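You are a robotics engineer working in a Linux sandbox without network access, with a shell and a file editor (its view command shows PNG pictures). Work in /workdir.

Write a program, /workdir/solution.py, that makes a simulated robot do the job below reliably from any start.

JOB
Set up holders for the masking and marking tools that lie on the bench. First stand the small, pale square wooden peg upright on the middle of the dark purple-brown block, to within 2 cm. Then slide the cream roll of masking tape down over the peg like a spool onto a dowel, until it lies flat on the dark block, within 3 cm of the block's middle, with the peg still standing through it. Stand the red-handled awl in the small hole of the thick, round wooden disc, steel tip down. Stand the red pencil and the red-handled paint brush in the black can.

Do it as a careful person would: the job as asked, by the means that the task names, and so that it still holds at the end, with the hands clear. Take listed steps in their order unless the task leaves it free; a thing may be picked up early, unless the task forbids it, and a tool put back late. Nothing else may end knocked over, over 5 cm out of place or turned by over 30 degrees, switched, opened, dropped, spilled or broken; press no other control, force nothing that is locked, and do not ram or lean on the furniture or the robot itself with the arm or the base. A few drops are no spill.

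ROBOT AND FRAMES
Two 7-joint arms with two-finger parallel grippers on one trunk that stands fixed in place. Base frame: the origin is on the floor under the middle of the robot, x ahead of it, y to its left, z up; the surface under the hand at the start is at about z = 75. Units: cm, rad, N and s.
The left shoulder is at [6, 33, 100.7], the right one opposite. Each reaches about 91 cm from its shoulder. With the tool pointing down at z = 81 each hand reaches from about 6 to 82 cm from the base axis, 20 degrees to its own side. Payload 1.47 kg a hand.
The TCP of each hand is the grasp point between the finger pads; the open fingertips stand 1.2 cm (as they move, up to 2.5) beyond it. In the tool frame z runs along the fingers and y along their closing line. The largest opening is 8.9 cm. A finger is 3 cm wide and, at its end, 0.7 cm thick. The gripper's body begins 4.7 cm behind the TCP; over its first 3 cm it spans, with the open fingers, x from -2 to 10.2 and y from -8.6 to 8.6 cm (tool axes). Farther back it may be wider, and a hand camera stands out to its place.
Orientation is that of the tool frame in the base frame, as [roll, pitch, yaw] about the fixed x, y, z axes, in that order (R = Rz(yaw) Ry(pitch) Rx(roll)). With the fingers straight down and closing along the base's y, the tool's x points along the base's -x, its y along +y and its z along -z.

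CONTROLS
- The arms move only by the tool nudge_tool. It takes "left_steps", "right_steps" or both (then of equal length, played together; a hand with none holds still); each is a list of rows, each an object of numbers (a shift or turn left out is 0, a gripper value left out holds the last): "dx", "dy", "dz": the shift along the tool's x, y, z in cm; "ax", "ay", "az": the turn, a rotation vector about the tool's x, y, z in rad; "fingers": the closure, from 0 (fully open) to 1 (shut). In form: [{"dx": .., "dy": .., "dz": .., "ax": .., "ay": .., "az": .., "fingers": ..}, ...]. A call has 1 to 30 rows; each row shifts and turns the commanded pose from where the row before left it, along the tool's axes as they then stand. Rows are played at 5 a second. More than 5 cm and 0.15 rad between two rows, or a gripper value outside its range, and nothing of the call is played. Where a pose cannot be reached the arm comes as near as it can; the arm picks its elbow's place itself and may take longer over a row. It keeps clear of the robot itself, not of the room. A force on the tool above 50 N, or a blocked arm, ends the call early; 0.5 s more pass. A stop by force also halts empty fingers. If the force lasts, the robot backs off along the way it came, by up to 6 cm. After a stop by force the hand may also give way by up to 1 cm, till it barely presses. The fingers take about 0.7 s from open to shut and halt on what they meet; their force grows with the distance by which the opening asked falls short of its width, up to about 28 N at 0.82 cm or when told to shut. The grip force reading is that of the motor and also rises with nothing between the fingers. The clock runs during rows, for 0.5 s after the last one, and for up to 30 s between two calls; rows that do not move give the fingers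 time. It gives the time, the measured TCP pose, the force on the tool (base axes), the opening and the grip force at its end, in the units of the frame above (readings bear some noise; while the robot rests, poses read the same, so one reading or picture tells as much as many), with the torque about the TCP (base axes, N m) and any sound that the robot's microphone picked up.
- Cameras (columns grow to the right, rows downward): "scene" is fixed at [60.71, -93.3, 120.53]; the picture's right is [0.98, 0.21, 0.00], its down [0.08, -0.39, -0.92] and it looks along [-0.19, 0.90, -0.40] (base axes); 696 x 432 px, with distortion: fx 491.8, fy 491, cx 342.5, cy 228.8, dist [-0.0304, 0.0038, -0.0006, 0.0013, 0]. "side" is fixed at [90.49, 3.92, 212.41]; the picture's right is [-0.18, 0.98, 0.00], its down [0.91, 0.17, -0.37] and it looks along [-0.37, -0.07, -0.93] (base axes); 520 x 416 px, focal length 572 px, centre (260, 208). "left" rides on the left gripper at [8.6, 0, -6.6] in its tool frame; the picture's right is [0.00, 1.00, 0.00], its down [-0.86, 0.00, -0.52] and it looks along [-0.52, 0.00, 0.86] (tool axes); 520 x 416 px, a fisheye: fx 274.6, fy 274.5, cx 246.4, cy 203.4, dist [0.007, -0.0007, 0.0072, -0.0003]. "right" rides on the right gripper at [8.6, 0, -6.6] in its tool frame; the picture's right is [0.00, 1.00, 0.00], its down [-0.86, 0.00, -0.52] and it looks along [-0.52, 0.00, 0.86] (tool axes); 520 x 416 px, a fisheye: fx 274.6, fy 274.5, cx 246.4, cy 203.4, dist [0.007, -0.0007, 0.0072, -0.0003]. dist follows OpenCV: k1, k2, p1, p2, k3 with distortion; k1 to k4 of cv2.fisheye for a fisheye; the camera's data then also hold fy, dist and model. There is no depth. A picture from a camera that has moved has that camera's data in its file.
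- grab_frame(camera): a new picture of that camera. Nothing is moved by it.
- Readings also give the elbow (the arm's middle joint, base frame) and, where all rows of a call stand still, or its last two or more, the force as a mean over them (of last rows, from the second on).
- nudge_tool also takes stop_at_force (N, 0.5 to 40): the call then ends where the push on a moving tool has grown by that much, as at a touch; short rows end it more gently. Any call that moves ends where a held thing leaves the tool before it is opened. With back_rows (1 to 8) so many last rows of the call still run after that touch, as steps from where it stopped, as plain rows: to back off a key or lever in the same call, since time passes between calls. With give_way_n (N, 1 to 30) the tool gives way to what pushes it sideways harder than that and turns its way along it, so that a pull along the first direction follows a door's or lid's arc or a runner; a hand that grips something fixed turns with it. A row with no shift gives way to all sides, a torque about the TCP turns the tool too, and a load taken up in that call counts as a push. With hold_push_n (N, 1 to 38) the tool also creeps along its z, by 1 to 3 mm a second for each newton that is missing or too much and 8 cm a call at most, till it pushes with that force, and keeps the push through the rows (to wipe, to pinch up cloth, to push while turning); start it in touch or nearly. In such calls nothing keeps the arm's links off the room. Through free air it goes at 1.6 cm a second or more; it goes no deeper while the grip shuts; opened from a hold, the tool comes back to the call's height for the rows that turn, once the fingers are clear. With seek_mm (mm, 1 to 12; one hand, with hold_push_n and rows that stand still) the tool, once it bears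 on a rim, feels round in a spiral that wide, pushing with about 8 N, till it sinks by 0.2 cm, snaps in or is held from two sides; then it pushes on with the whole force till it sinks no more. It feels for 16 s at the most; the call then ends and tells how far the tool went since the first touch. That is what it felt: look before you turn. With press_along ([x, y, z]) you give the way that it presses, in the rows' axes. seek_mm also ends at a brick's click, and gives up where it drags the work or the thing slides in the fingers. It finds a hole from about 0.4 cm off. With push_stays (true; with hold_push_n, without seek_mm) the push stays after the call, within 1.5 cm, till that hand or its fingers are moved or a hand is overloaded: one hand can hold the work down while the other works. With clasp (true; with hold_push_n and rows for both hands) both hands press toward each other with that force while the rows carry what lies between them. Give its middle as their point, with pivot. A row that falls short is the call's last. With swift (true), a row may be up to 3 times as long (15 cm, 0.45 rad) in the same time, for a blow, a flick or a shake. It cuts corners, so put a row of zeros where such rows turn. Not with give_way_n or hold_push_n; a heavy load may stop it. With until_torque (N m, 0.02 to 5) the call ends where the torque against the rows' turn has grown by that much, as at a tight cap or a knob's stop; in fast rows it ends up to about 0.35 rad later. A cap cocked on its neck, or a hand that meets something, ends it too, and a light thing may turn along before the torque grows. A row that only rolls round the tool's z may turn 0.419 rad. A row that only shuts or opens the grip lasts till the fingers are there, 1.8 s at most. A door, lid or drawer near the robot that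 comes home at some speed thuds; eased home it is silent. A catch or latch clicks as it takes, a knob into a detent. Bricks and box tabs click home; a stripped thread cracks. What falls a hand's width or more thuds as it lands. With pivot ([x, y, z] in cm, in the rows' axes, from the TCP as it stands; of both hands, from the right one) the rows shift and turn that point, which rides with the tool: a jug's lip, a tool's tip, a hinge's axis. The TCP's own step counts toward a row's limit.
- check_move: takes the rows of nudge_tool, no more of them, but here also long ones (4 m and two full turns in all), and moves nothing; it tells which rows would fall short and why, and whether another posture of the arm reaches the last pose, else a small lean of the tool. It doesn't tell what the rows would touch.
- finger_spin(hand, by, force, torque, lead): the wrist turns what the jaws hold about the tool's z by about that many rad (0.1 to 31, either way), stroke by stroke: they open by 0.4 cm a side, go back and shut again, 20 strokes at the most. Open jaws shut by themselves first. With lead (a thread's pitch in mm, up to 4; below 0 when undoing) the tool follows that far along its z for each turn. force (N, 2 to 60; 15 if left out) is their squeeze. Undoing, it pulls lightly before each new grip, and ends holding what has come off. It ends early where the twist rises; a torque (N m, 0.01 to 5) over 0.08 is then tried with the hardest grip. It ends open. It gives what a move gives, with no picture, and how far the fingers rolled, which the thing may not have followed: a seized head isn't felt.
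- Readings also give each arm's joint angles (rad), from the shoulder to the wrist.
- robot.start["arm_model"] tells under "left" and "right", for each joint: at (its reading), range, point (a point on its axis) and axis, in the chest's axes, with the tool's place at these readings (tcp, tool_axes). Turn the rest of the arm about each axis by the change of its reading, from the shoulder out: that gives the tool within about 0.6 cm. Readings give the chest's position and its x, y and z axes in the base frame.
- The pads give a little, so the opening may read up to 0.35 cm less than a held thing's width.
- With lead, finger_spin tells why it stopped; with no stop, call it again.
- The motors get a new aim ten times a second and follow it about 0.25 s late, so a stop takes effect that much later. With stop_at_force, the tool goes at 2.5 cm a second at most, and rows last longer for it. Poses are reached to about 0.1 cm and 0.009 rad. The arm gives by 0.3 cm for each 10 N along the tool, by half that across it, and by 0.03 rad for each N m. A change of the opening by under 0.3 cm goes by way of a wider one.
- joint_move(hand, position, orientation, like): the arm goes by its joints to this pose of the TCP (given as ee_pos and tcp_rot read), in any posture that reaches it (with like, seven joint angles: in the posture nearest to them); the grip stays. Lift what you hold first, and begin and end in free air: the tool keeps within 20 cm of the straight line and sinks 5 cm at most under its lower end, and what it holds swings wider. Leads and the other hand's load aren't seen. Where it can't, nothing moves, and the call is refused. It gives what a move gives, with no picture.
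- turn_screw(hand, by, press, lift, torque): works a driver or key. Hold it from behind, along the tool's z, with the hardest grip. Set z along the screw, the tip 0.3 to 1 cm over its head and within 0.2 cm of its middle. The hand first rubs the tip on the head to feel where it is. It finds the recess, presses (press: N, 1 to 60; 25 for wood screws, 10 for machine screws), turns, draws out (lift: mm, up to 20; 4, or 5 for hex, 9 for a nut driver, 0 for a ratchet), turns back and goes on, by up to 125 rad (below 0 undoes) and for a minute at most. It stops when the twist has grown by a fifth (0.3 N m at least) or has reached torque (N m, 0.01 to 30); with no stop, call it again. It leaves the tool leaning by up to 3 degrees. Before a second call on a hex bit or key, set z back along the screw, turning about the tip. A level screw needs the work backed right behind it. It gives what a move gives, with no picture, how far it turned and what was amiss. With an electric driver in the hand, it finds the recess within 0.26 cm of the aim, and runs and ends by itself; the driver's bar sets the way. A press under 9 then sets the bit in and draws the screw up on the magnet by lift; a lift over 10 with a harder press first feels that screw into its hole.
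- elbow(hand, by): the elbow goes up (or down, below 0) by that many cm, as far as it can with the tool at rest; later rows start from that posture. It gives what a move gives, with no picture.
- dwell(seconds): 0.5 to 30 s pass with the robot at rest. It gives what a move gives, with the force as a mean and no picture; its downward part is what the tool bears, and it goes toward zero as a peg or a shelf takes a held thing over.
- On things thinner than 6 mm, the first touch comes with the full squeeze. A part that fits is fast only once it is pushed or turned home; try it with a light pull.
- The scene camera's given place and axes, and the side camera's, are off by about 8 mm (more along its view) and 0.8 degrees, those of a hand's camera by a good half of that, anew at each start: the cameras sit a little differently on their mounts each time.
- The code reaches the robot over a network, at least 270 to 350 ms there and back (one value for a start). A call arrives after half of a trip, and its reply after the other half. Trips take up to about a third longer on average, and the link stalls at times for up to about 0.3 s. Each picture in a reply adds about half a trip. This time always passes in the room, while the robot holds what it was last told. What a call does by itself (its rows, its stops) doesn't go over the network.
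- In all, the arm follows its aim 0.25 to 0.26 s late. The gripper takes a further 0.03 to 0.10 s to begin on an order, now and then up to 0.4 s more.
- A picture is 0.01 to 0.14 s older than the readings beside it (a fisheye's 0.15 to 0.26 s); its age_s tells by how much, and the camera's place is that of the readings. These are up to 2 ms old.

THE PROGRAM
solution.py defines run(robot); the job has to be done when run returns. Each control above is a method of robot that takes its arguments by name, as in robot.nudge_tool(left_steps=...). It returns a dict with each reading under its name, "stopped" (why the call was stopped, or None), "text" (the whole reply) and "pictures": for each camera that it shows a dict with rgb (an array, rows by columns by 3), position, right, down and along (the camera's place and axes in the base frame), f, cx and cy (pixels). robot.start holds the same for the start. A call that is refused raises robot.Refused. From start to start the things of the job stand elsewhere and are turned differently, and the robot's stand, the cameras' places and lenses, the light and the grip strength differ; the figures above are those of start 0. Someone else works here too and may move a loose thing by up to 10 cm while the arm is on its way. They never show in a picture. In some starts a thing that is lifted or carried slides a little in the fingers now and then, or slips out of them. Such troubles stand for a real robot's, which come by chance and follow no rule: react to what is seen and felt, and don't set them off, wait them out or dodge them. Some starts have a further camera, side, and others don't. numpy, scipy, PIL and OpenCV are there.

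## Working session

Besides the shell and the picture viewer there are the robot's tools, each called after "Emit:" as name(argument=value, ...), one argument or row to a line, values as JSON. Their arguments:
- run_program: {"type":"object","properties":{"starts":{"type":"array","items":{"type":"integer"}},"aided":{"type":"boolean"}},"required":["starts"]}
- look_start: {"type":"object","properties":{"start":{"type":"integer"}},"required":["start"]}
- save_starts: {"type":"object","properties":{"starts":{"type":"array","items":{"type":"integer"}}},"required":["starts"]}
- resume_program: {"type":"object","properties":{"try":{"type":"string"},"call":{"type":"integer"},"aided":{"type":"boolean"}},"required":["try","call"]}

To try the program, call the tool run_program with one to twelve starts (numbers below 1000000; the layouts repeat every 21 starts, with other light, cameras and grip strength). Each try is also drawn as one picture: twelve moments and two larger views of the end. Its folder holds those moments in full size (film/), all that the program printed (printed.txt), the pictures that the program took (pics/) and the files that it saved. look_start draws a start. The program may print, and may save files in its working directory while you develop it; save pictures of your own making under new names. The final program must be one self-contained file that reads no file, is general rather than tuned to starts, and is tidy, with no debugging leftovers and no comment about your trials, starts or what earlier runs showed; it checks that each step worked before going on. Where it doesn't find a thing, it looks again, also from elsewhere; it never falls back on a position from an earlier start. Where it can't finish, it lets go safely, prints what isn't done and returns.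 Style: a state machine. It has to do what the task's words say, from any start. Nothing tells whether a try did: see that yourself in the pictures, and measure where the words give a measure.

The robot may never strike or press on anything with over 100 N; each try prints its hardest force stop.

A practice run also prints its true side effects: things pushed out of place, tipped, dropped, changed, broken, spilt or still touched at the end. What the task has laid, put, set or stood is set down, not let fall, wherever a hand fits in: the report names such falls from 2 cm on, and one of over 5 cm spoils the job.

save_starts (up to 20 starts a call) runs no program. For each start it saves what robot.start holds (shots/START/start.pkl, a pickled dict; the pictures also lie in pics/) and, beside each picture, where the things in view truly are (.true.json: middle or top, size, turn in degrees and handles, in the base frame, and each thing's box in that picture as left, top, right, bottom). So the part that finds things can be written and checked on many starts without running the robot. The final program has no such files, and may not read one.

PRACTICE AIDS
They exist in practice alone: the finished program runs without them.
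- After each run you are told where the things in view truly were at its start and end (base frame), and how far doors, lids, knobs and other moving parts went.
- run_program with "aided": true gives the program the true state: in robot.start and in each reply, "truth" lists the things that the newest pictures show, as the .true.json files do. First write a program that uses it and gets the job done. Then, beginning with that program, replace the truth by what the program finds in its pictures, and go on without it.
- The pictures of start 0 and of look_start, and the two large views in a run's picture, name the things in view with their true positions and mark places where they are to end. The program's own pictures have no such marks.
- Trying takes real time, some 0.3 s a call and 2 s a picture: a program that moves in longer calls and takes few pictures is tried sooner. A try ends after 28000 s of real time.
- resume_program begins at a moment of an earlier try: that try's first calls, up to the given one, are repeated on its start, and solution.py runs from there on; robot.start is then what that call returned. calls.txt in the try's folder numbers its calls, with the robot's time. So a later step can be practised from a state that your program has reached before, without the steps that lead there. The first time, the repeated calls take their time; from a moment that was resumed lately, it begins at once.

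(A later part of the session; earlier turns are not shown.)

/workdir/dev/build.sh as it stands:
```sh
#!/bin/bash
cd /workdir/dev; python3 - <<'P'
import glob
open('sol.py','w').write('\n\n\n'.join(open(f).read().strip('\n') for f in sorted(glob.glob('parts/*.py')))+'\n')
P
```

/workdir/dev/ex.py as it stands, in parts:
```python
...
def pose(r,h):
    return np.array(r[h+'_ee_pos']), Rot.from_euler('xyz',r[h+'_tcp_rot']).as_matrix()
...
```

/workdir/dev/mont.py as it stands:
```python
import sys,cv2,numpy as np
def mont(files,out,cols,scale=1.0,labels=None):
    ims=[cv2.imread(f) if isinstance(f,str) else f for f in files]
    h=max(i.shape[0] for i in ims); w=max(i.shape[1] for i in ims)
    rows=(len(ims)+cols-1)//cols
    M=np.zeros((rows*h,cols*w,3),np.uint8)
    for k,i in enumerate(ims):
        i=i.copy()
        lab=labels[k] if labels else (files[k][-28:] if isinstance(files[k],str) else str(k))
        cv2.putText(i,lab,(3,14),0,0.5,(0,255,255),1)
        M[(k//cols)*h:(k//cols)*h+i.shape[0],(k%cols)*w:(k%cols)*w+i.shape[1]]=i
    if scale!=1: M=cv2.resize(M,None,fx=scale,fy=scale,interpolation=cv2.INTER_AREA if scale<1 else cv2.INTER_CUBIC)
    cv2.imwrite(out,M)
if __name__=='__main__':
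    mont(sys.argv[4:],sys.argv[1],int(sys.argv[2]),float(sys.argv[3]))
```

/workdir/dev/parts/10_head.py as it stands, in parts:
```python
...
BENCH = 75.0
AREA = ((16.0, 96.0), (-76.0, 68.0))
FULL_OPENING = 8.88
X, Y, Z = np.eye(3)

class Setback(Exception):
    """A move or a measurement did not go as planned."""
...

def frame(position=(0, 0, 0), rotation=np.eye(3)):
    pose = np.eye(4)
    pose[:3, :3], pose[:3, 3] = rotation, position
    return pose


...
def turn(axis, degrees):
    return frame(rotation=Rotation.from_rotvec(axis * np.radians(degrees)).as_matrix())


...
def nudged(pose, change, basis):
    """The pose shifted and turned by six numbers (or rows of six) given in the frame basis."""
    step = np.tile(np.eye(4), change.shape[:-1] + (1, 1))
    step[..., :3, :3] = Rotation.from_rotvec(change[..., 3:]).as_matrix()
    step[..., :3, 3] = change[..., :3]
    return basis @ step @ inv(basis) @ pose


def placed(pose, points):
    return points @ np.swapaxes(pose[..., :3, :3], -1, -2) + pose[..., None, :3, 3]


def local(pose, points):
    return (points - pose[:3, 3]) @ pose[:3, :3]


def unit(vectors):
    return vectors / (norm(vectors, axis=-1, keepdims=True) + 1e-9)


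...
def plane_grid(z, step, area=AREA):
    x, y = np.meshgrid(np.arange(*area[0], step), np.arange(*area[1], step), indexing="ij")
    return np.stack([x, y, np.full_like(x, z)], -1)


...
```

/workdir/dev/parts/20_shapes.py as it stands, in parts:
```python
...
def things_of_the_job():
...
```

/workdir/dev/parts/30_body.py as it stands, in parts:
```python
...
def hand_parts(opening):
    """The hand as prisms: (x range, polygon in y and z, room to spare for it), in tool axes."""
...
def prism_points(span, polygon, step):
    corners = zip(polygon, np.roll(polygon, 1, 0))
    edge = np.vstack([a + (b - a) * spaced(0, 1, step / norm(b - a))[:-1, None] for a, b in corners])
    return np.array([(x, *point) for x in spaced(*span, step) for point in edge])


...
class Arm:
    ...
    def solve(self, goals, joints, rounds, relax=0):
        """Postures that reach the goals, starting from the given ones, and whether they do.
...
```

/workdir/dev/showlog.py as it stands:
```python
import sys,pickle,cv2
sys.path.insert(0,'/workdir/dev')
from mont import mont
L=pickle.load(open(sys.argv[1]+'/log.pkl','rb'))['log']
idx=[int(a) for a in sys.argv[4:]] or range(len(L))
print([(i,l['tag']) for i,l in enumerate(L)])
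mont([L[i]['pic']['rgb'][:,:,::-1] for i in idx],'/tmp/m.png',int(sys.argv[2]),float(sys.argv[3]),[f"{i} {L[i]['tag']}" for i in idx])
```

View /tmp/m.png

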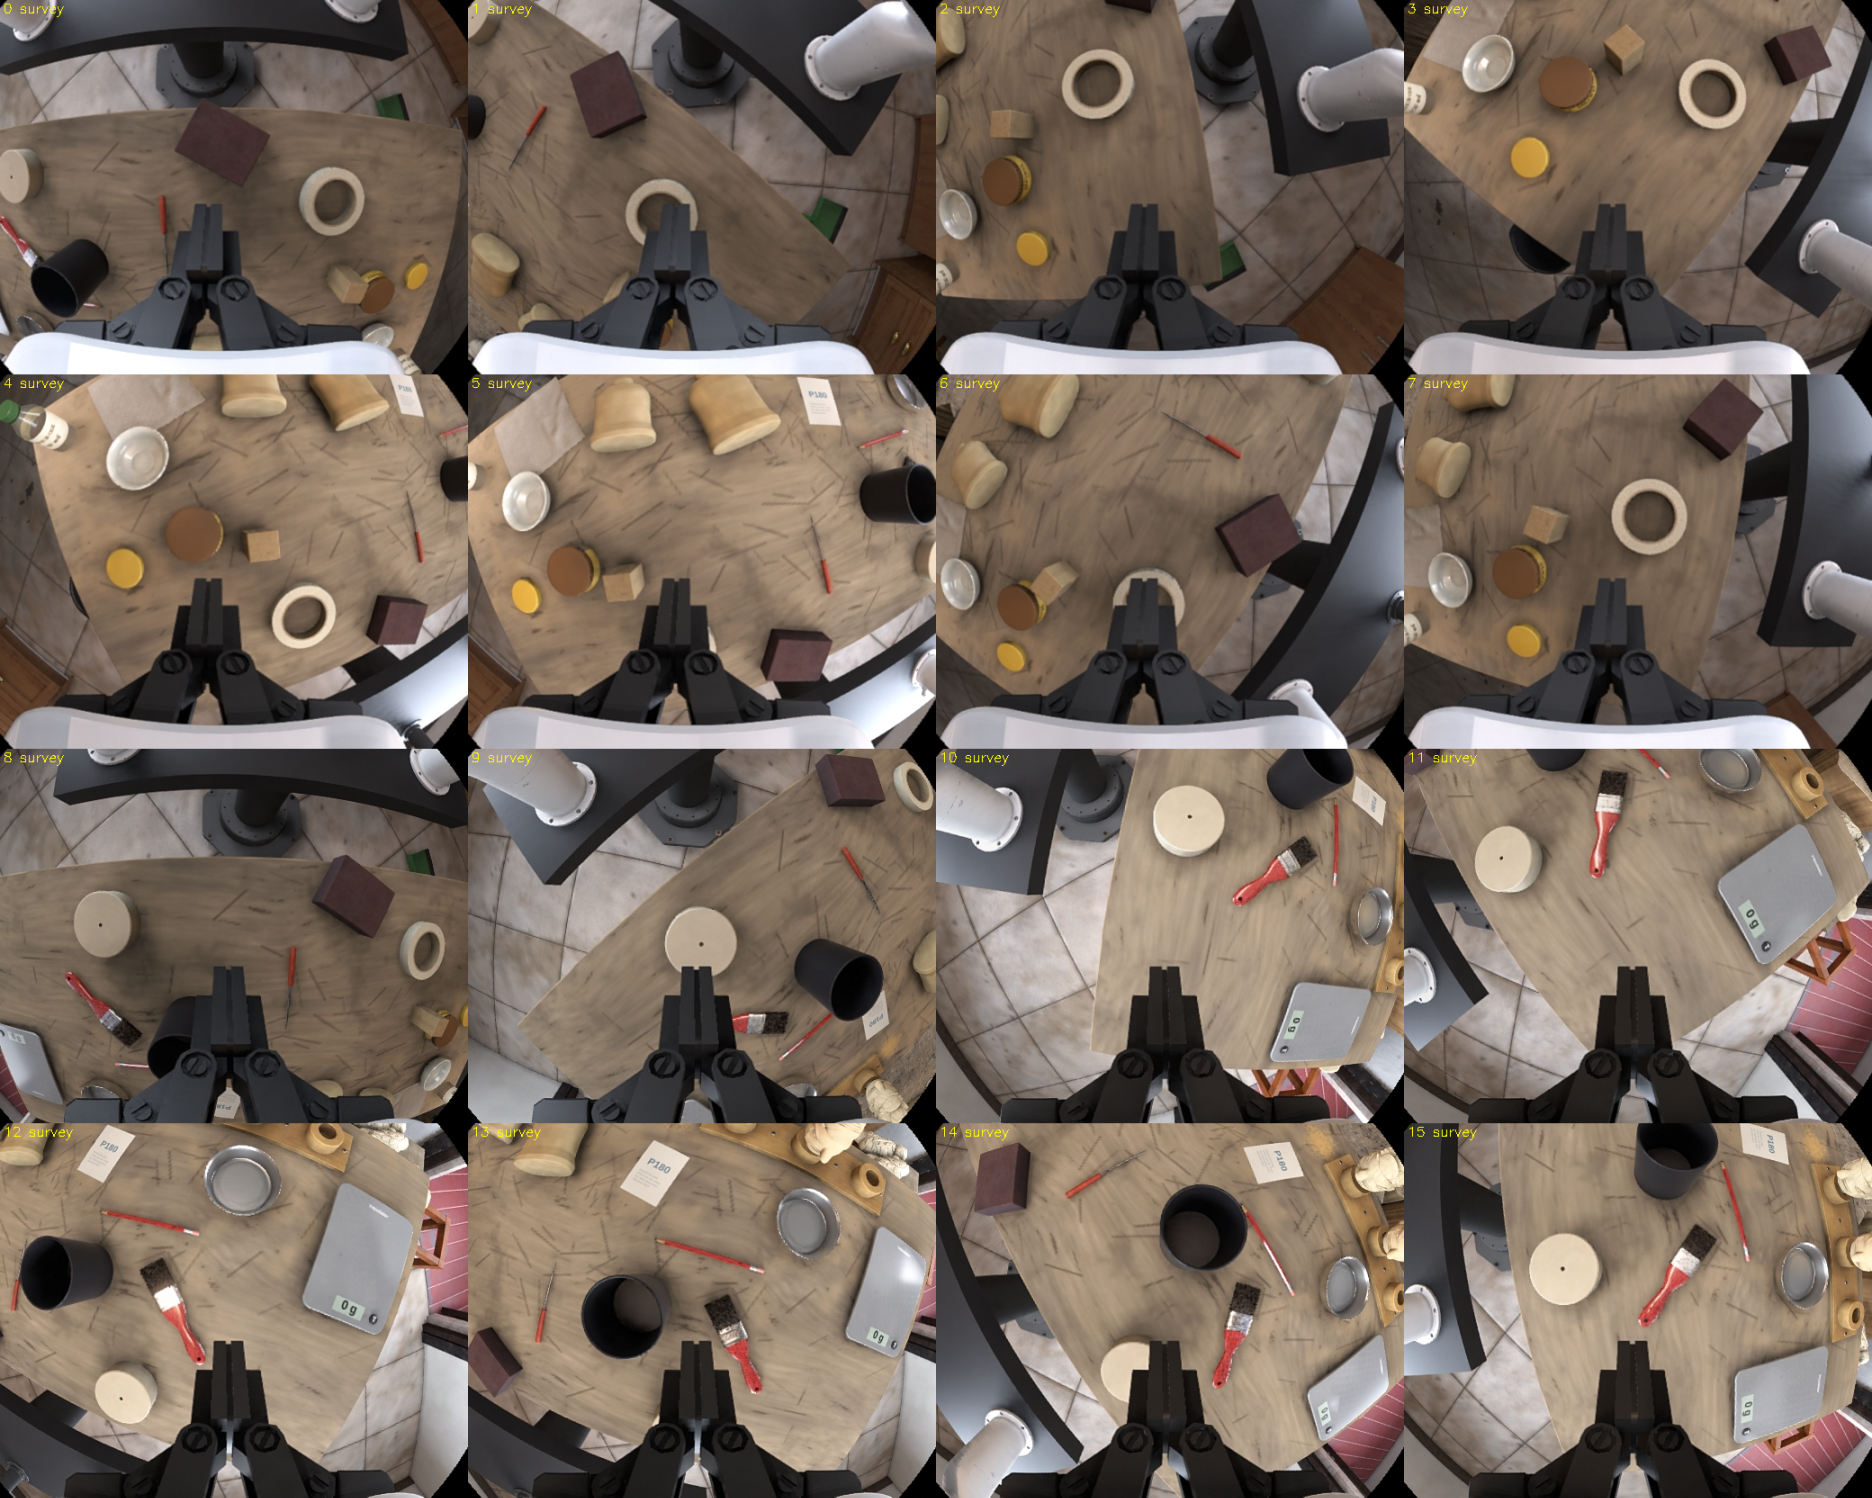

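```bash
cd /workdir
cat > dev/parts/40_views.py <<'E'
# ------------------------------------------------------------------------------------ pictures

def edge_field(tones, softness):
    """Edge normals as vectors of doubled angle; strong edges approach length 1."""
    down, right = np.gradient(cv2.GaussianBlur(tones, (0, 0), 0.8), axis=(0, 1))
    field = np.stack([(right ** 2 - down ** 2).sum(-1), 2 * (right * down).sum(-1)], -1)
    return field / ((right ** 2 + down ** 2).sum(-1, keepdims=True) + softness ** 2)


def doubled_normal(tangents):
    x, y = np.moveaxis(unit(tangents), -1, 0)
    return np.stack([y * y - x * x, -2 * x * y], -1)


def sample(image, pixels):
    """The image's values at an array of pixels."""
    table = pixels.reshape(-1, pixels.shape[-2], 2).astype(np.float32)
    return cv2.remap(image, table, None, cv2.INTER_LINEAR).reshape(pixels.shape[:-1]
                                                                   + image.shape[2:])


class View:
    """A picture of a hand's fisheye camera. The robot's parts are given as clouds of points."""

    def __init__(self, picture, side, mounting, robot_parts):
        self.side, self.robot_parts = side, robot_parts
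        self.focal = np.array([picture["f"], picture["fy"]])
        self.centre = np.array([picture["cx"], picture["cy"]])
        self.lens = np.append(np.array(picture["dist"])[::-1], 1)
        axes = np.column_stack([picture["right"], picture["down"], picture["along"]])
        self.nominal = frame(picture["position"], Rotation.from_matrix(axes).as_matrix())
        self.logs = np.log(np.asarray(picture["rgb"], np.float32) + 10)
        self.mount(mounting)
        tones = self.logs @ np.float32([[1 / 3, 1.5, 0], [1 / 3, -1.5, 1.5], [1 / 3, 0, -1.5]])
        bench = plane_grid(BENCH, 1.0, ((32, 76), (-56, 56))).reshape(-1, 3)
        near = self.sees(bench, self.depths) & (norm(bench - self.eye, axis=1) < 60)
        typical = (sample(tones, self.project(bench[near])) if near.sum() > 200
                   else tones[self.depths > 99])
        self.tones = tones - np.median(typical, 0)
        self.edges = cv2.GaussianBlur(edge_field(self.tones, 0.04), (0, 0), 1.0)

    def mount(self, mounting):
        """Apply the correction of the camera's place on its mount."""
        self.pose = self.nominal @ mounting
        self.eye = self.pose[:3, 3]
        depths = np.zeros(self.logs.shape[:2], np.float32)
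        cv2.circle(depths, tuple(int(v) for v in self.centre), int(1.1 * self.focal[0]), 999, -1)
        depths[:2] = depths[-2:] = depths[:, :2] = depths[:, -2:] = 0
        self.depths = self.hidden_by(depths, self.robot_parts, 7)

    def project(self, points):
        x, y, z = np.moveaxis(local(self.pose, points), -1, 0)
        off_axis = np.hypot(x, y) + 1e-9
        angle = np.minimum(np.arctan2(off_axis, z), 1.5)
        scale = angle * np.polyval(self.lens, angle ** 2) / off_axis
        return self.centre + self.focal * np.stack([x * scale, y * scale], -1)

    def hidden_by(self, depths, clouds, rim=3):
        """How far one sees at each pixel once the hulls of these clouds stand in the way."""
        for cloud in clouds:
            cloud = cloud[local(self.pose, cloud)[:, 2] > 0.5]
            if len(cloud) > 3:
                hull = cv2.convexHull(self.project(cloud).astype(np.int32))
                depth = float(norm(cloud.mean(0) - self.eye))
                layer = cv2.fillConvexPoly(np.full_like(depths, 999), hull, depth)
                depths = np.minimum(depths, cv2.polylines(layer, [hull], True, depth, rim))
        return depths

    def sees(self, points, depths, pixels=None):
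        column, row = np.moveaxis(self.project(points) if pixels is None else pixels, -1, 0)
        reach = depths[np.clip(row, 0, depths.shape[0] - 1).astype(int),
                       np.clip(column, 0, depths.shape[1] - 1).astype(int)]
        return norm(points - self.eye, axis=-1) < reach


def bench_matches(views):
    """Marks in the bench's grain that two views share, as (view, view, rays, rays)."""
    step = 0.15
    grid = plane_grid(BENCH, step)
    grains, masks = [], []
    for view in views:
        pixels = view.project(grid)
        light = sample(view.tones[..., 0].copy(), pixels)
        fine, mid, coarse, wide = (cv2.GaussianBlur(light, (0, 0), s) for s in (1, 3, 7, 12))
        grains.append(np.clip(128 + 900 * (fine - coarse), 0, 255).astype(np.uint8))
        plain = (view.sees(grid, view.depths, pixels) & (np.abs(mid - wide) < 0.2)
                 & (norm(grid[..., :2] - view.eye[:2], axis=-1) < 45))
        masks.append(cv2.erode(plain.astype(np.uint8), np.ones((23, 23), np.uint8)))
    for i, j in combinations(range(len(views)), 2):
        marks = cv2.goodFeaturesToTrack(grains[i], 40, 0.03, 20, mask=masks[i] & masks[j],
                                        blockSize=11)
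        if marks is None:
            continue
        found = cv2.calcOpticalFlowPyrLK(grains[i], grains[j], marks, None, winSize=(25, 25),
                                         maxLevel=2)[0]
        pairs = [(a, b) for a, b in zip(marks[:, 0], found[:, 0]) if norm(a - b) * step < 3.5
                 and cv2.matchTemplate(cv2.getRectSubPix(grains[i], (25, 25), a),
                                       cv2.getRectSubPix(grains[j], (25, 25), b),
                                       cv2.TM_CCOEFF_NORMED)[0, 0] > 0.8]
        if pairs:
            points = grid[0, 0] + np.array(pairs)[..., ::-1] @ np.eye(2, 3) * step
            yield i, j, local(views[i].pose, points[:, 0]), local(views[j].pose, points[:, 1])


def calibrate(views):
    """The corrections of both cameras' mounts that make the views agree on the bench's grain."""
    matches = list(bench_matches(views))
    if sum(len(match[2]) for match in matches) < 60:
        raise Setback("the cameras find too few marks on the bench")
    spread = np.array([0.5, 0.5, 0.8, 0.009, 0.009, 0.009] * 2)

    def mountings(values):
        return dict(zip(SIDES, nudged(np.eye(4), (values * spread).reshape(2, 6), np.eye(4))))

    def gaps(values):
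        mounts = mountings(values)
        poses = [view.nominal @ mounts[view.side] for view in views]
        return np.vstack([on_bench(poses[i], a) - on_bench(poses[j], b) for i, j, a, b in matches])

    def on_bench(pose, rays):
        rays = rays @ pose[:3, :3].T
        return pose[:2, 3] + rays[:, :2] * (BENCH - pose[2, 3]) / rays[:, 2:]

    values = np.zeros(12)
    slopes = np.stack([(gaps(0.1 * e) - gaps(values)).ravel() / 0.1 for e in np.eye(12)], 1)
    for tolerance in (1, 0.5, 0.25, 0.12, 0.08, 0.08, 0.08, 0.08):
        gap = gaps(values)
        weights = np.repeat(100 / (1 + (gap ** 2).sum(1) / tolerance ** 2) ** 2, 2)
        values = values - np.linalg.solve(slopes.T @ (slopes * weights[:, None]) + np.eye(12),
                                          slopes.T @ (weights * gap.ravel()) + values)
    return mountings(values)


def stereo_points(a, b):
    """Points of the scene, from two views that were taken at the same height."""
    step, base = 0.25, norm(b.eye - a.eye)
    along = unit((b.eye - a.eye) * (1, 1, 0))
    lowest = -int(0.7 * base / step)
    count = 16 * int(2.0 * base / step / 16 + 1)
    columns = np.arange(-42 - (lowest + count) * step, 42 - lowest * step, step)
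    grid = ((a.eye + b.eye) / 2 * (1, 1, 0) + BENCH * Z + columns[None, :, None] * along
            + np.arange(-42, 42, step)[:, None, None] * np.cross(Z, along))
    images = [np.clip(60 * sample(v.logs, v.project(grid)) - 110, 0, 255).astype(np.uint8)
              for v in (a, b)]
    matcher = cv2.StereoSGBM_create(lowest, count, 5, P1=150, P2=1200, disp12MaxDiff=1,
                                    preFilterCap=31, uniquenessRatio=12, speckleWindowSize=60,
                                    speckleRange=1)
    disparity = matcher.compute(*images) / 16
    valid = disparity > -5
    offset = disparity[valid, None] * step
    points = grid[valid] + (a.eye - grid[valid]) * offset / (base + offset)
    return points[a.sees(points, a.depths) & b.sees(points, b.depths)]


def height_map(views):
    """Heights over the bench for each square centimetre of AREA; NaN where nothing was seen."""
    shape = plane_grid(0, 1.0).shape[:2]
    maps = []
    for a, b in combinations(views, 2):
        if a.side == b.side and 8 < norm(a.eye - b.eye) < 24:
            points = stereo_points(a, b)
            counts = np.histogramdd(points + (0.5, 0.5, 0.25 - BENCH), shape + (50,),
                                    AREA + ((-1, 24),))[0]
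            above = np.cumsum(counts[..., ::-1], -1) >= 5
            maps.append(np.where(above[..., -1], above.sum(-1) / 2 - 1.5, np.nan))
    maps = np.array(maps)
    backers = np.array([(np.abs(maps - one) <= 1.0).sum(0) for one in maps])
    heights = np.take_along_axis(maps, (backers + np.nan_to_num(maps) / 99).argmax(0)[None], 0)[0]
    return np.where(backers.max(0) >= 2, heights, np.nan)
E
sed -i 's/^X, Y, Z = np.eye(3)/SIDES = ("left", "right")\nX, Y, Z = np.eye(3)/' dev/parts/10_head.py
cat > dev/data.py <<'E'
import sys,pickle,os,glob,time; sys.path.insert(0,'/workdir/dev')
import numpy as np, sol
from sol import *
NAMES={'upright wood block':'peg','dark wood block':'block','masking tape':'tape','red-handled awl':'awl','bored round plinth':'disc','pencil':'pencil','black can':'can','paint brush':'brush'}
STARTS=[100,101,103,104,105,107,109,110,114,119,120,121]
def tool(r,s): return frame(r[s+'_ee_pos'],Rotation.from_euler('xyz',r[s+'_tcp_rot']).as_matrix())
def parts(r):
    return [placed(tool(r,s),prism_points(a,b,1.5)) for s in SIDES for a,b,_ in hand_parts(r[s+'_grip_width'])]
def load(s,run='009',cal=True):
    D=pickle.load(open(f'/workdir/runs/{run}_start{s}/log.pkl','rb')); L=D['log']
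    f=f'/tmp/cal_{run}_{s}.pkl'
    if not os.path.exists(f) or not cal:
        V=[View(l['pic'],l['cam'],np.eye(4),parts(l['r'])) for l in L]
        t=time.time(); m=calibrate(V); pickle.dump(m,open(f,'wb'))
        print(s,'cal',round(time.time()-t,1),[np.r_[v[:3,3],np.degrees(Rotation.from_matrix(v[:3,:3]).as_rotvec())].round(2).tolist() for v in m.values()])
    m=pickle.load(open(f,'rb'))
    V=[View(l['pic'],l['cam'],m[l['cam']],parts(l['r'])) for l in L]
    for v,l in zip(V,L): v.rgb=l['pic']['rgb']
    T={t['name']:t for l in L for t in (l['truth'] or [])}
    return V,T,D
E
cat > dev/t_map.py <<'E'
from data import *
from mont import mont
out=[]
for s in map(int,sys.argv[1:]):
    V,T,_=load(s); t=time.time(); h=height_map(V); print(s,time.time()-t)
    im=cv2.applyColorMap(np.clip(np.nan_to_num(h)*14+20,0,255).astype(np.uint8),cv2.COLORMAP_TURBO); im[np.isnan(h)]=0
    im=cv2.resize(im,None,fx=5,fy=5,interpolation=cv2.INTER_NEAREST)
    for n,t in T.items(): cv2.putText(im,'+'+n[:9],(int((t['centre'][1]+76.5)*5)-4,int((t['centre'][0]-15.5)*5)+3),0,.35,(255,255,255),1)
    out.append(im)
mont(out,'/tmp/m.png',2)
E
bash dev/build.sh; cd dev; python3 t_map.py 100 101 103 104 105 107
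```

```text
100 cal 5.9 [[0.66, 0.64, 0.21, -0.02, -0.04, 0.22], [-0.16, 0.07, 1.18, -0.29, -0.19, -0.05]]
100 7.140532493591309
101 cal 5.5 [[0.02, 0.07, 0.32, 0.02, 0.02, -0.11], [0.01, 0.09, 0.1, 0.28, -0.3, -0.1]]
101 6.4031407833099365
103 cal 5.6 [[-0.09, 0.15, 1.5, -0.05, 0.3, -0.4], [-0.14, 0.31, -0.68, -0.05, -0.14, -0.24]]
103 5.8690245151519775
104 cal 6.1 [[0.19, 0.04, 0.28, 0.12, -0.13, -0.01], [0.05, 0.59, -0.18, -0.34, -0.6, 0.16]]
104 6.612605571746826
105 cal 5.4 [[0.28, -0.35, 0.15, 0.15, 0.3, -0.41], [0.16, -0.18, 0.38, 0.06, -0.53, 0.24]]
105 5.796922206878662
107 cal 5.5 [[-0.03, 0.02, -0.46, 0.21, 0.21, 0.6], [-0.06, 0.24, 0.4, 0.21, -0.08, 0.19]]
107 5.830874443054199
```

View /tmp/m.png

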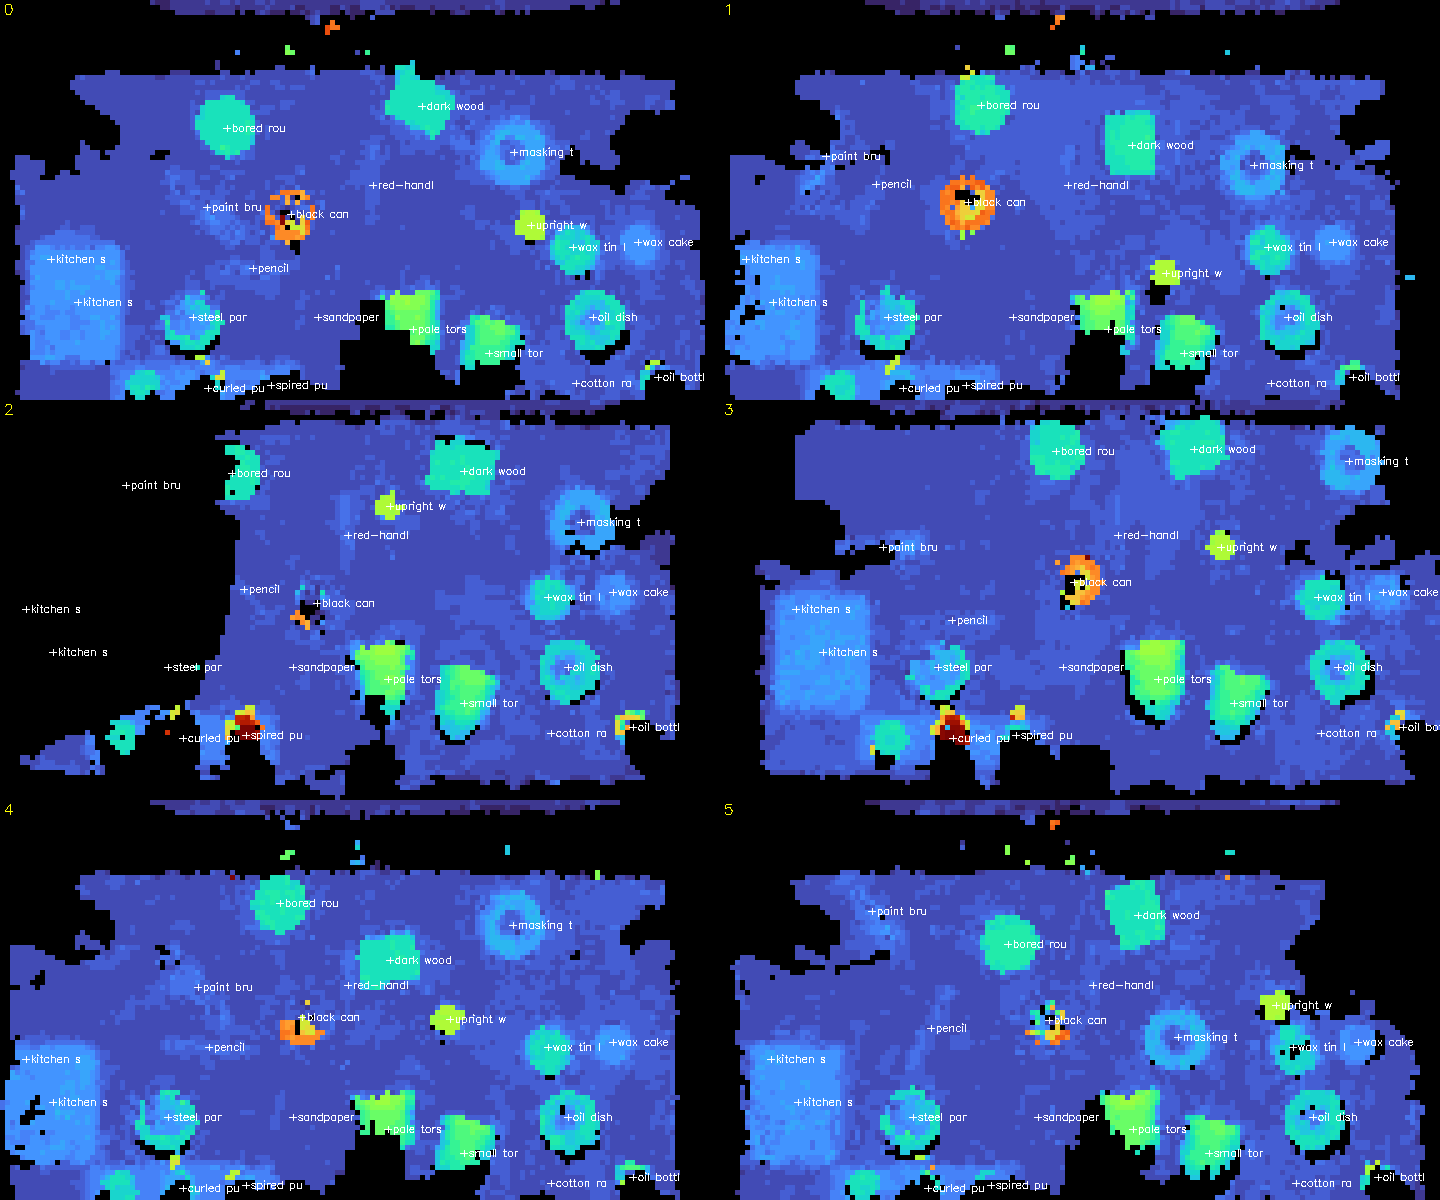

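```bash
cd /workdir; tail -8 runs/009_start103/out.txt; cat > dev/t_mask.py <<'E'
from data import *
from mont import mont
V,T,_=load(int(sys.argv[1])); out=[]
for v in V[6:14]:
    im=v.rgb[...,::-1].copy(); c,_=cv2.findContours((v.depths>99).astype(np.uint8),cv2.RETR_LIST,cv2.CHAIN_APPROX_SIMPLE); cv2.drawContours(im,c,-1,(0,255,0)); out.append(im)
mont(out,'/tmp/m.png',4,0.9)
E
cd dev; python3 t_mask.py 103
```

```text
right [ 42.3 -13.  104.6] dq 1.12 t 2.9 qerr [ 0.01  0.   -0.01 -0.    0.    0.   -0.  ] None
right [ 39.1 -31.4 104.6] dq 0.4 t 2.8 qerr [ 0.02 -0.   -0.01  0.   -0.01 -0.    0.01] None
right [ 39.9 -48.3 104.6] dq 0.5 t 2.2 qerr [ 0.03  0.   -0.03 -0.   -0.    0.    0.  ] None
right [ 49.9 -51.4 104.6] dq 0.71 t 2.5 qerr [ 0.1  -0.   -0.09  0.   -0.01 -0.    0.01] None
right [ 61.  -41.8 104.6] dq 0.93 t 2.9 qerr [-0.05  0.    0.05  0.    0.    0.   -0.  ] None
right [ 61.  -25.8 104.6] dq 0.4 t 2.9 qerr [-0.2   0.    0.2  -0.    0.    0.01 -0.  ] None
right [ 49.3 -24.6 104.6] dq 0.84 t 2.6 qerr [-0.03 -0.    0.02  0.    0.01 -0.   -0.01] None
right [ 49.1 -38.3 104.6] dq 0.62 t 3.1 qerr [ 0.04 -0.   -0.04  0.   -0.   -0.    0.01] None
```

View /tmp/m.png

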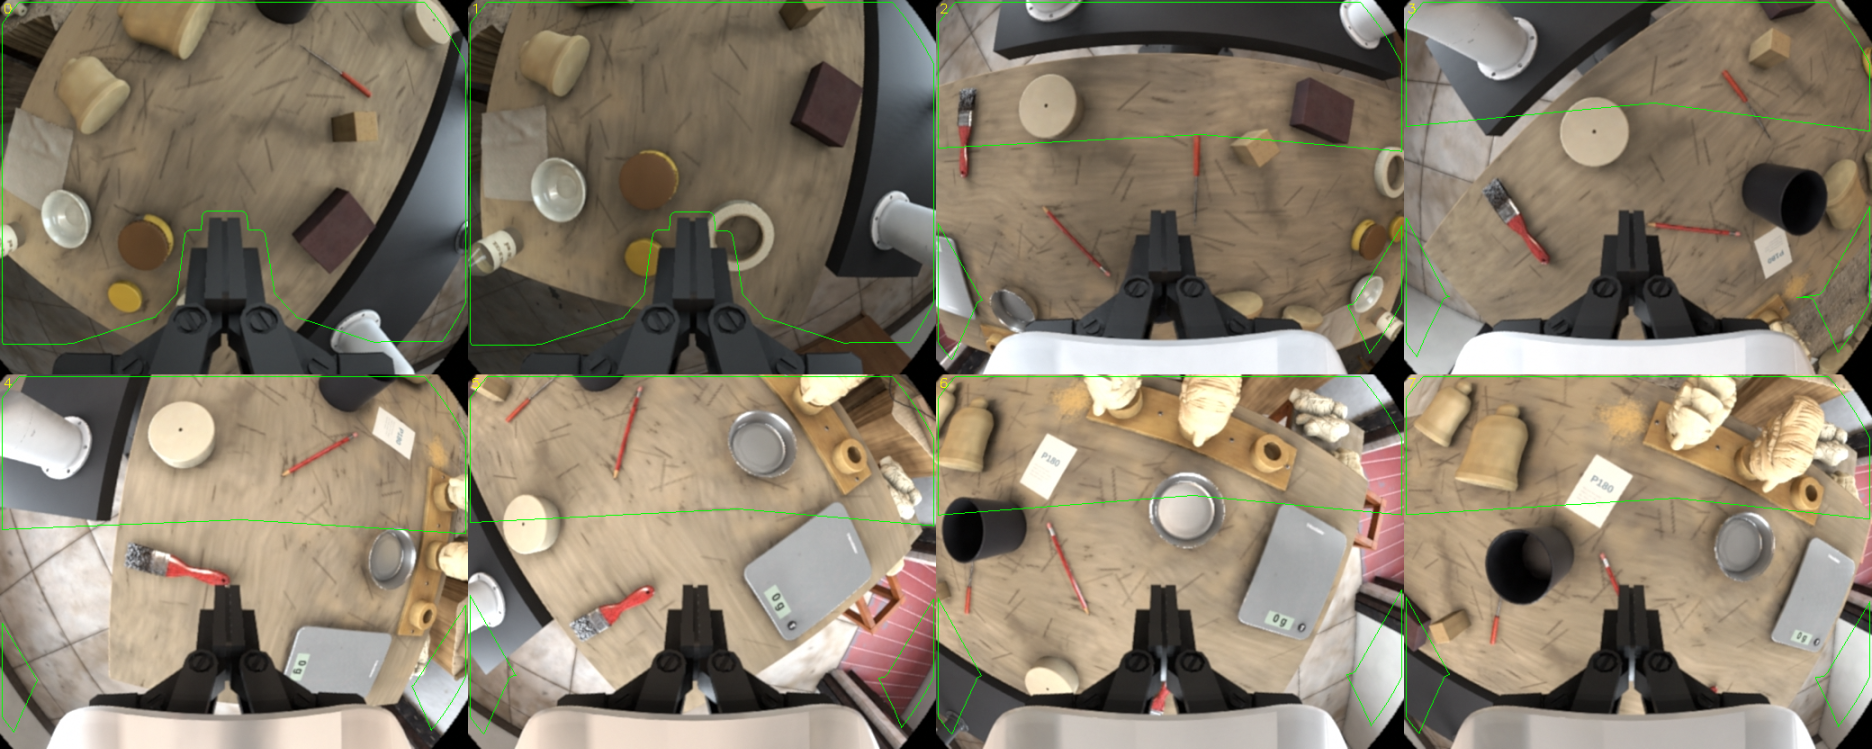

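```bash
cd /workdir/dev; python3 - <<'E'
p='parts/40_views.py'; s=open(p).read()
s=s.replace("""            cloud = cloud[local(self.pose, cloud)[:, 2] > 0.5]
""","""            ahead = local(self.pose, cloud)
            cloud = cloud[(ahead[:, 2] > 0.5) & (norm(ahead, axis=1) > 4.5)]
""")
open(p,'w').write(s)
E
bash build.sh; rm /tmp/cal_*; cat > t_col.py <<'E'
from data import *
import collections
S=collections.defaultdict(list)
for s in STARTS:
    V,T,_=load(s); th={t.name:t for t in things_of_the_job()}
    for n,t in T.items():
        if n in NAMES: th[NAMES[n]].pose=frame(t['centre'])@turn(Z,t['yaw'])
    if s==100: print({n:t for n,t in T.items() if n in NAMES})
    for t in th.values():
        cand=[t.pose,t.pose@turn(Z,180)] if isinstance(t.shape,Rod) else [t.pose]
        best=None
        for pose in cand:
            R=[]
            for v in V:
                if norm(v.eye-t.position)>50: continue
                d=v.hidden_by(v.depths,[o.cloud for o in th.values() if o is not t])
                P=placed(pose,t.shape.spots); ok=v.sees(P,d)
                side=np.zeros(len(P),bool)
                if t.shape.normals is not None:
                    N=t.shape.normals@pose[:3,:3].T; ok&=(unit(v.eye-P)*N).sum(1)>.2; side=N[:,2]<.5
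                c=sample(v.tones,v.project(P))
                R+=[((t.name,k,bool(sd)),x) for k,x,o,sd in zip(t.shape.colours,c,ok,side) if o]
            sc=sum(x[1] for k,x in R if k[1]=='red')
            if best is None or sc>best[0]: best=sc,R
        for k,x in best[1]: S[k].append(x)
for k,x in S.items():
    x=np.array(x); print(k,len(x),*[np.percentile(x[:,i],[3,16,50,84,97]).round(2).tolist() for i in range(3)])
E
python3 t_col.py 2>&1 | sed 's/\(\.[0-9][0-9]\)[0-9]\{4,\}/\1/g'
```

```text
100 cal 5.3 [[0.66, 0.64, 0.21, -0.02, -0.04, 0.22], [-0.16, 0.07, 1.18, -0.29, -0.19, -0.05]]
{'upright wood block': {'name': 'upright wood block', 'centre': [60.5, 29.6, 78.9], 'size': [3.8, 4.1, 7.8], 'yaw': -14.0, 'tilt': 0, 'foot_top_z': [75.0, 82.8]}, 'dark wood block': {'name': 'dark wood block', 'centre': [36.7, 7.7, 77.2], 'size': [11.0, 8.5, 4.5], 'yaw': -119.0, 'tilt': 0, 'foot_top_z': [75.0, 79.5]}, 'masking tape': {'name': 'masking tape', 'centre': [46.0, 26.1, 76.2], 'size': [11.2, 11.2, 2.5], 'yaw': -164.0, 'tilt': 0, 'foot_top_z': [75.0, 77.5]}, 'red-handled awl': {'name': 'red-handled awl', 'centre': [52.5, -2.0, 75.4], 'size': [1.1, 1.1, 15.0], 'yaw': -90.0, 'tilt': 89, 'foot_top_z': [74.8, 76.1]}, 'bored round plinth': {'name': 'bored round plinth', 'centre': [41.1, -31.3, 77.3], 'size': [10.1, 10.1, 4.6], 'yaw': -29.0, 'tilt': 0, 'foot_top_z': [75.0, 79.6]}, 'pencil': {'name': 'pencil', 'centre': [69.1, -26.0, 75.4], 'size': [17.2, 0.8, 0.8], 'yaw': 94.0, 'tilt': 0, 'foot_top_z': [75.0, 75.8]}, 'black can': {'name': 'black can', 'centre': [58.3, -18.4, 81.0], 'size': [9.6, 9.6, 12.0], 'yaw': 2.0, 'tilt': 0, 'foot_top_z': [75.0, 87.0]}, 'paint brush': {'name': 'paint brush', 'centre': [56.9, -35.3, 75.7], 'size': [17.6, 4.1, 1.3], 'yaw': 46.0, 'tilt': 0,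 'foot_top_z': [75.0, 76.3], 'handles': [[53.3, -39.0, 75.6]]}}
101 cal 5.6 [[0.02, 0.07, 0.32, 0.02, 0.02, -0.11], [0.01, 0.09, 0.1, 0.28, -0.3, -0.1]]
103 cal 5.6 [[-0.09, 0.15, 1.5, -0.05, 0.3, -0.4], [-0.14, 0.31, -0.68, -0.05, -0.14, -0.24]]
104 cal 5.9 [[0.19, 0.04, 0.28, 0.12, -0.13, -0.01], [0.05, 0.59, -0.18, -0.34, -0.6, 0.16]]
105 cal 5.5 [[0.28, -0.35, 0.15, 0.15, 0.3, -0.41], [0.16, -0.18, 0.38, 0.06, -0.53, 0.24]]
107 cal 5.3 [[-0.03, 0.02, -0.46, 0.21, 0.21, 0.6], [-0.06, 0.24, 0.4, 0.21, -0.08, 0.19]]
109 cal 5.1 [[0.54, 0.62, 0.3, -0.08, 0.01, -0.39], [-0.01, 0.15, 0.19, 0.74, -0.25, 0.02]]
110 cal 4.9 [[-0.06, 0.34, -0.94, 0.18, 0.05, 0.22], [-0.04, 0.23, 0.97, -0.11, 0.45, -0.19]]
114 cal 5.4 [[-0.13, 0.31, -0.08, -0.43, -0.21, -0.73], [0.42, 0.89, 0.35, -0.07, -0.08, 0.07]]
119 cal 5.5 [[0.05, 0.45, 0.3, 0.21, -0.11, 0.22], [0.26, 0.33, -0.79, -0.15, -0.28, -0.37]]
120 cal 5.4 [[0.14, 0.07, -0.11, 0.24, -0.13, -0.03], [0.07, 0.22, 0.31, 0.39, -0.17, -0.44]]
121 cal 5.3 [[0.2, 0.67, -0.46, 0.41, 0.17, -0.16], [-0.1, -0.21, -0.05, 0.16, 0.02, 0.1]]
('can', np.str_('black'), False) 1889 [-2.51, -2.35, -2.0, -1.44, -1.0] [-0.29, -0.21, -0.15, -0.05, -0.0] [-0.44, -0.39, -0.32, -0.21, -0.14]
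('block', np.str_('purple'), False) 714 [-0.6, -0.55, -0.5, -0.44, -0.38] [0.17, 0.19, 0.21, 0.24, 0.26] [-0.27, -0.25, -0.23, -0.21, -0.19]
('block', np.str_('purple'), True) 693 [-1.7, -1.47, -1.22, -0.65, -0.41] [0.02, 0.07, 0.16, 0.25, 0.3] [-0.34, -0.3, -0.2, -0.09, -0.02]
('disc', np.str_('cream'), False) 2838 [0.29, 0.34, 0.4, 0.46, 0.51] [-0.09, -0.08, -0.06, -0.05, -0.03] [-0.07, -0.06, -0.04, -0.03, -0.02]
('tape', np.str_('cream'), False) 1638 [0.34, 0.45, 0.54, 0.58, 0.6] [-0.14, -0.12, -0.1, -0.09, -0.07] [-0.11, -0.09, -0.08, -0.05, -0.03]
('peg', np.str_('pine'), True) 771 [-0.88, -0.71, -0.14, 0.14, 0.23] [-0.03, -0.01, 0.02, 0.13, 0.17] [0.05, 0.08, 0.11, 0.26, 0.32]
('peg', np.str_('pine'), False) 711 [-0.03, 0.06, 0.14, 0.18, 0.23] [0.06, 0.07, 0.09, 0.11, 0.13] [0.15, 0.16, 0.18, 0.2, 0.22]
('brush', np.str_('red'), False) 1092 [-0.48, -0.36, -0.22, 0.07, 0.48] [-0.0, 0.51, 0.97, 1.22, 1.34] [-0.3, -0.21, -0.17, -0.12, -0.08]
('brush', np.str_('plain'), False) 318 [-0.23, -0.06, 0.28, 0.52, 0.58] [-0.19, -0.18, -0.14, -0.07, -0.02] [-0.36, -0.28, -0.23, -0.16, -0.11]
('brush', np.str_('grey'), False) 524 [-1.34, -1.12, -0.78, -0.36, -0.02] [-0.2, -0.16, -0.03, 0.06, 0.11] [-0.3, -0.27, -0.17, -0.05, 0.01]
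('pencil', np.str_('plain'), False) 347 [-0.18, -0.05, 0.22, 0.4, 0.48] [-0.16, -0.14, -0.09, 0.18, 0.26] [-0.26, -0.22, -0.19, 0.21, 0.27]
('pencil', np.str_('red'), False) 1834 [-0.57, -0.46, -0.36, -0.18, 0.31] [0.16, 0.83, 1.08, 1.25, 1.35] [-0.24, -0.16, -0.11, -0.08, -0.04]
('awl', np.str_('plain'), False) 886 [-0.3, -0.1, 0.04, 0.12, 0.17] [-0.06, -0.03, -0.01, 0.01, 0.02] [-0.13, -0.03, -0.01, 0.01, 0.03]
('awl', np.str_('red'), False) 1072 [-0.19, -0.07, 0.03, 0.09, 0.13] [-0.02, -0.01, 0.01, 0.02, 0.04] [-0.03, -0.01, 0.01, 0.03, 0.05]
```

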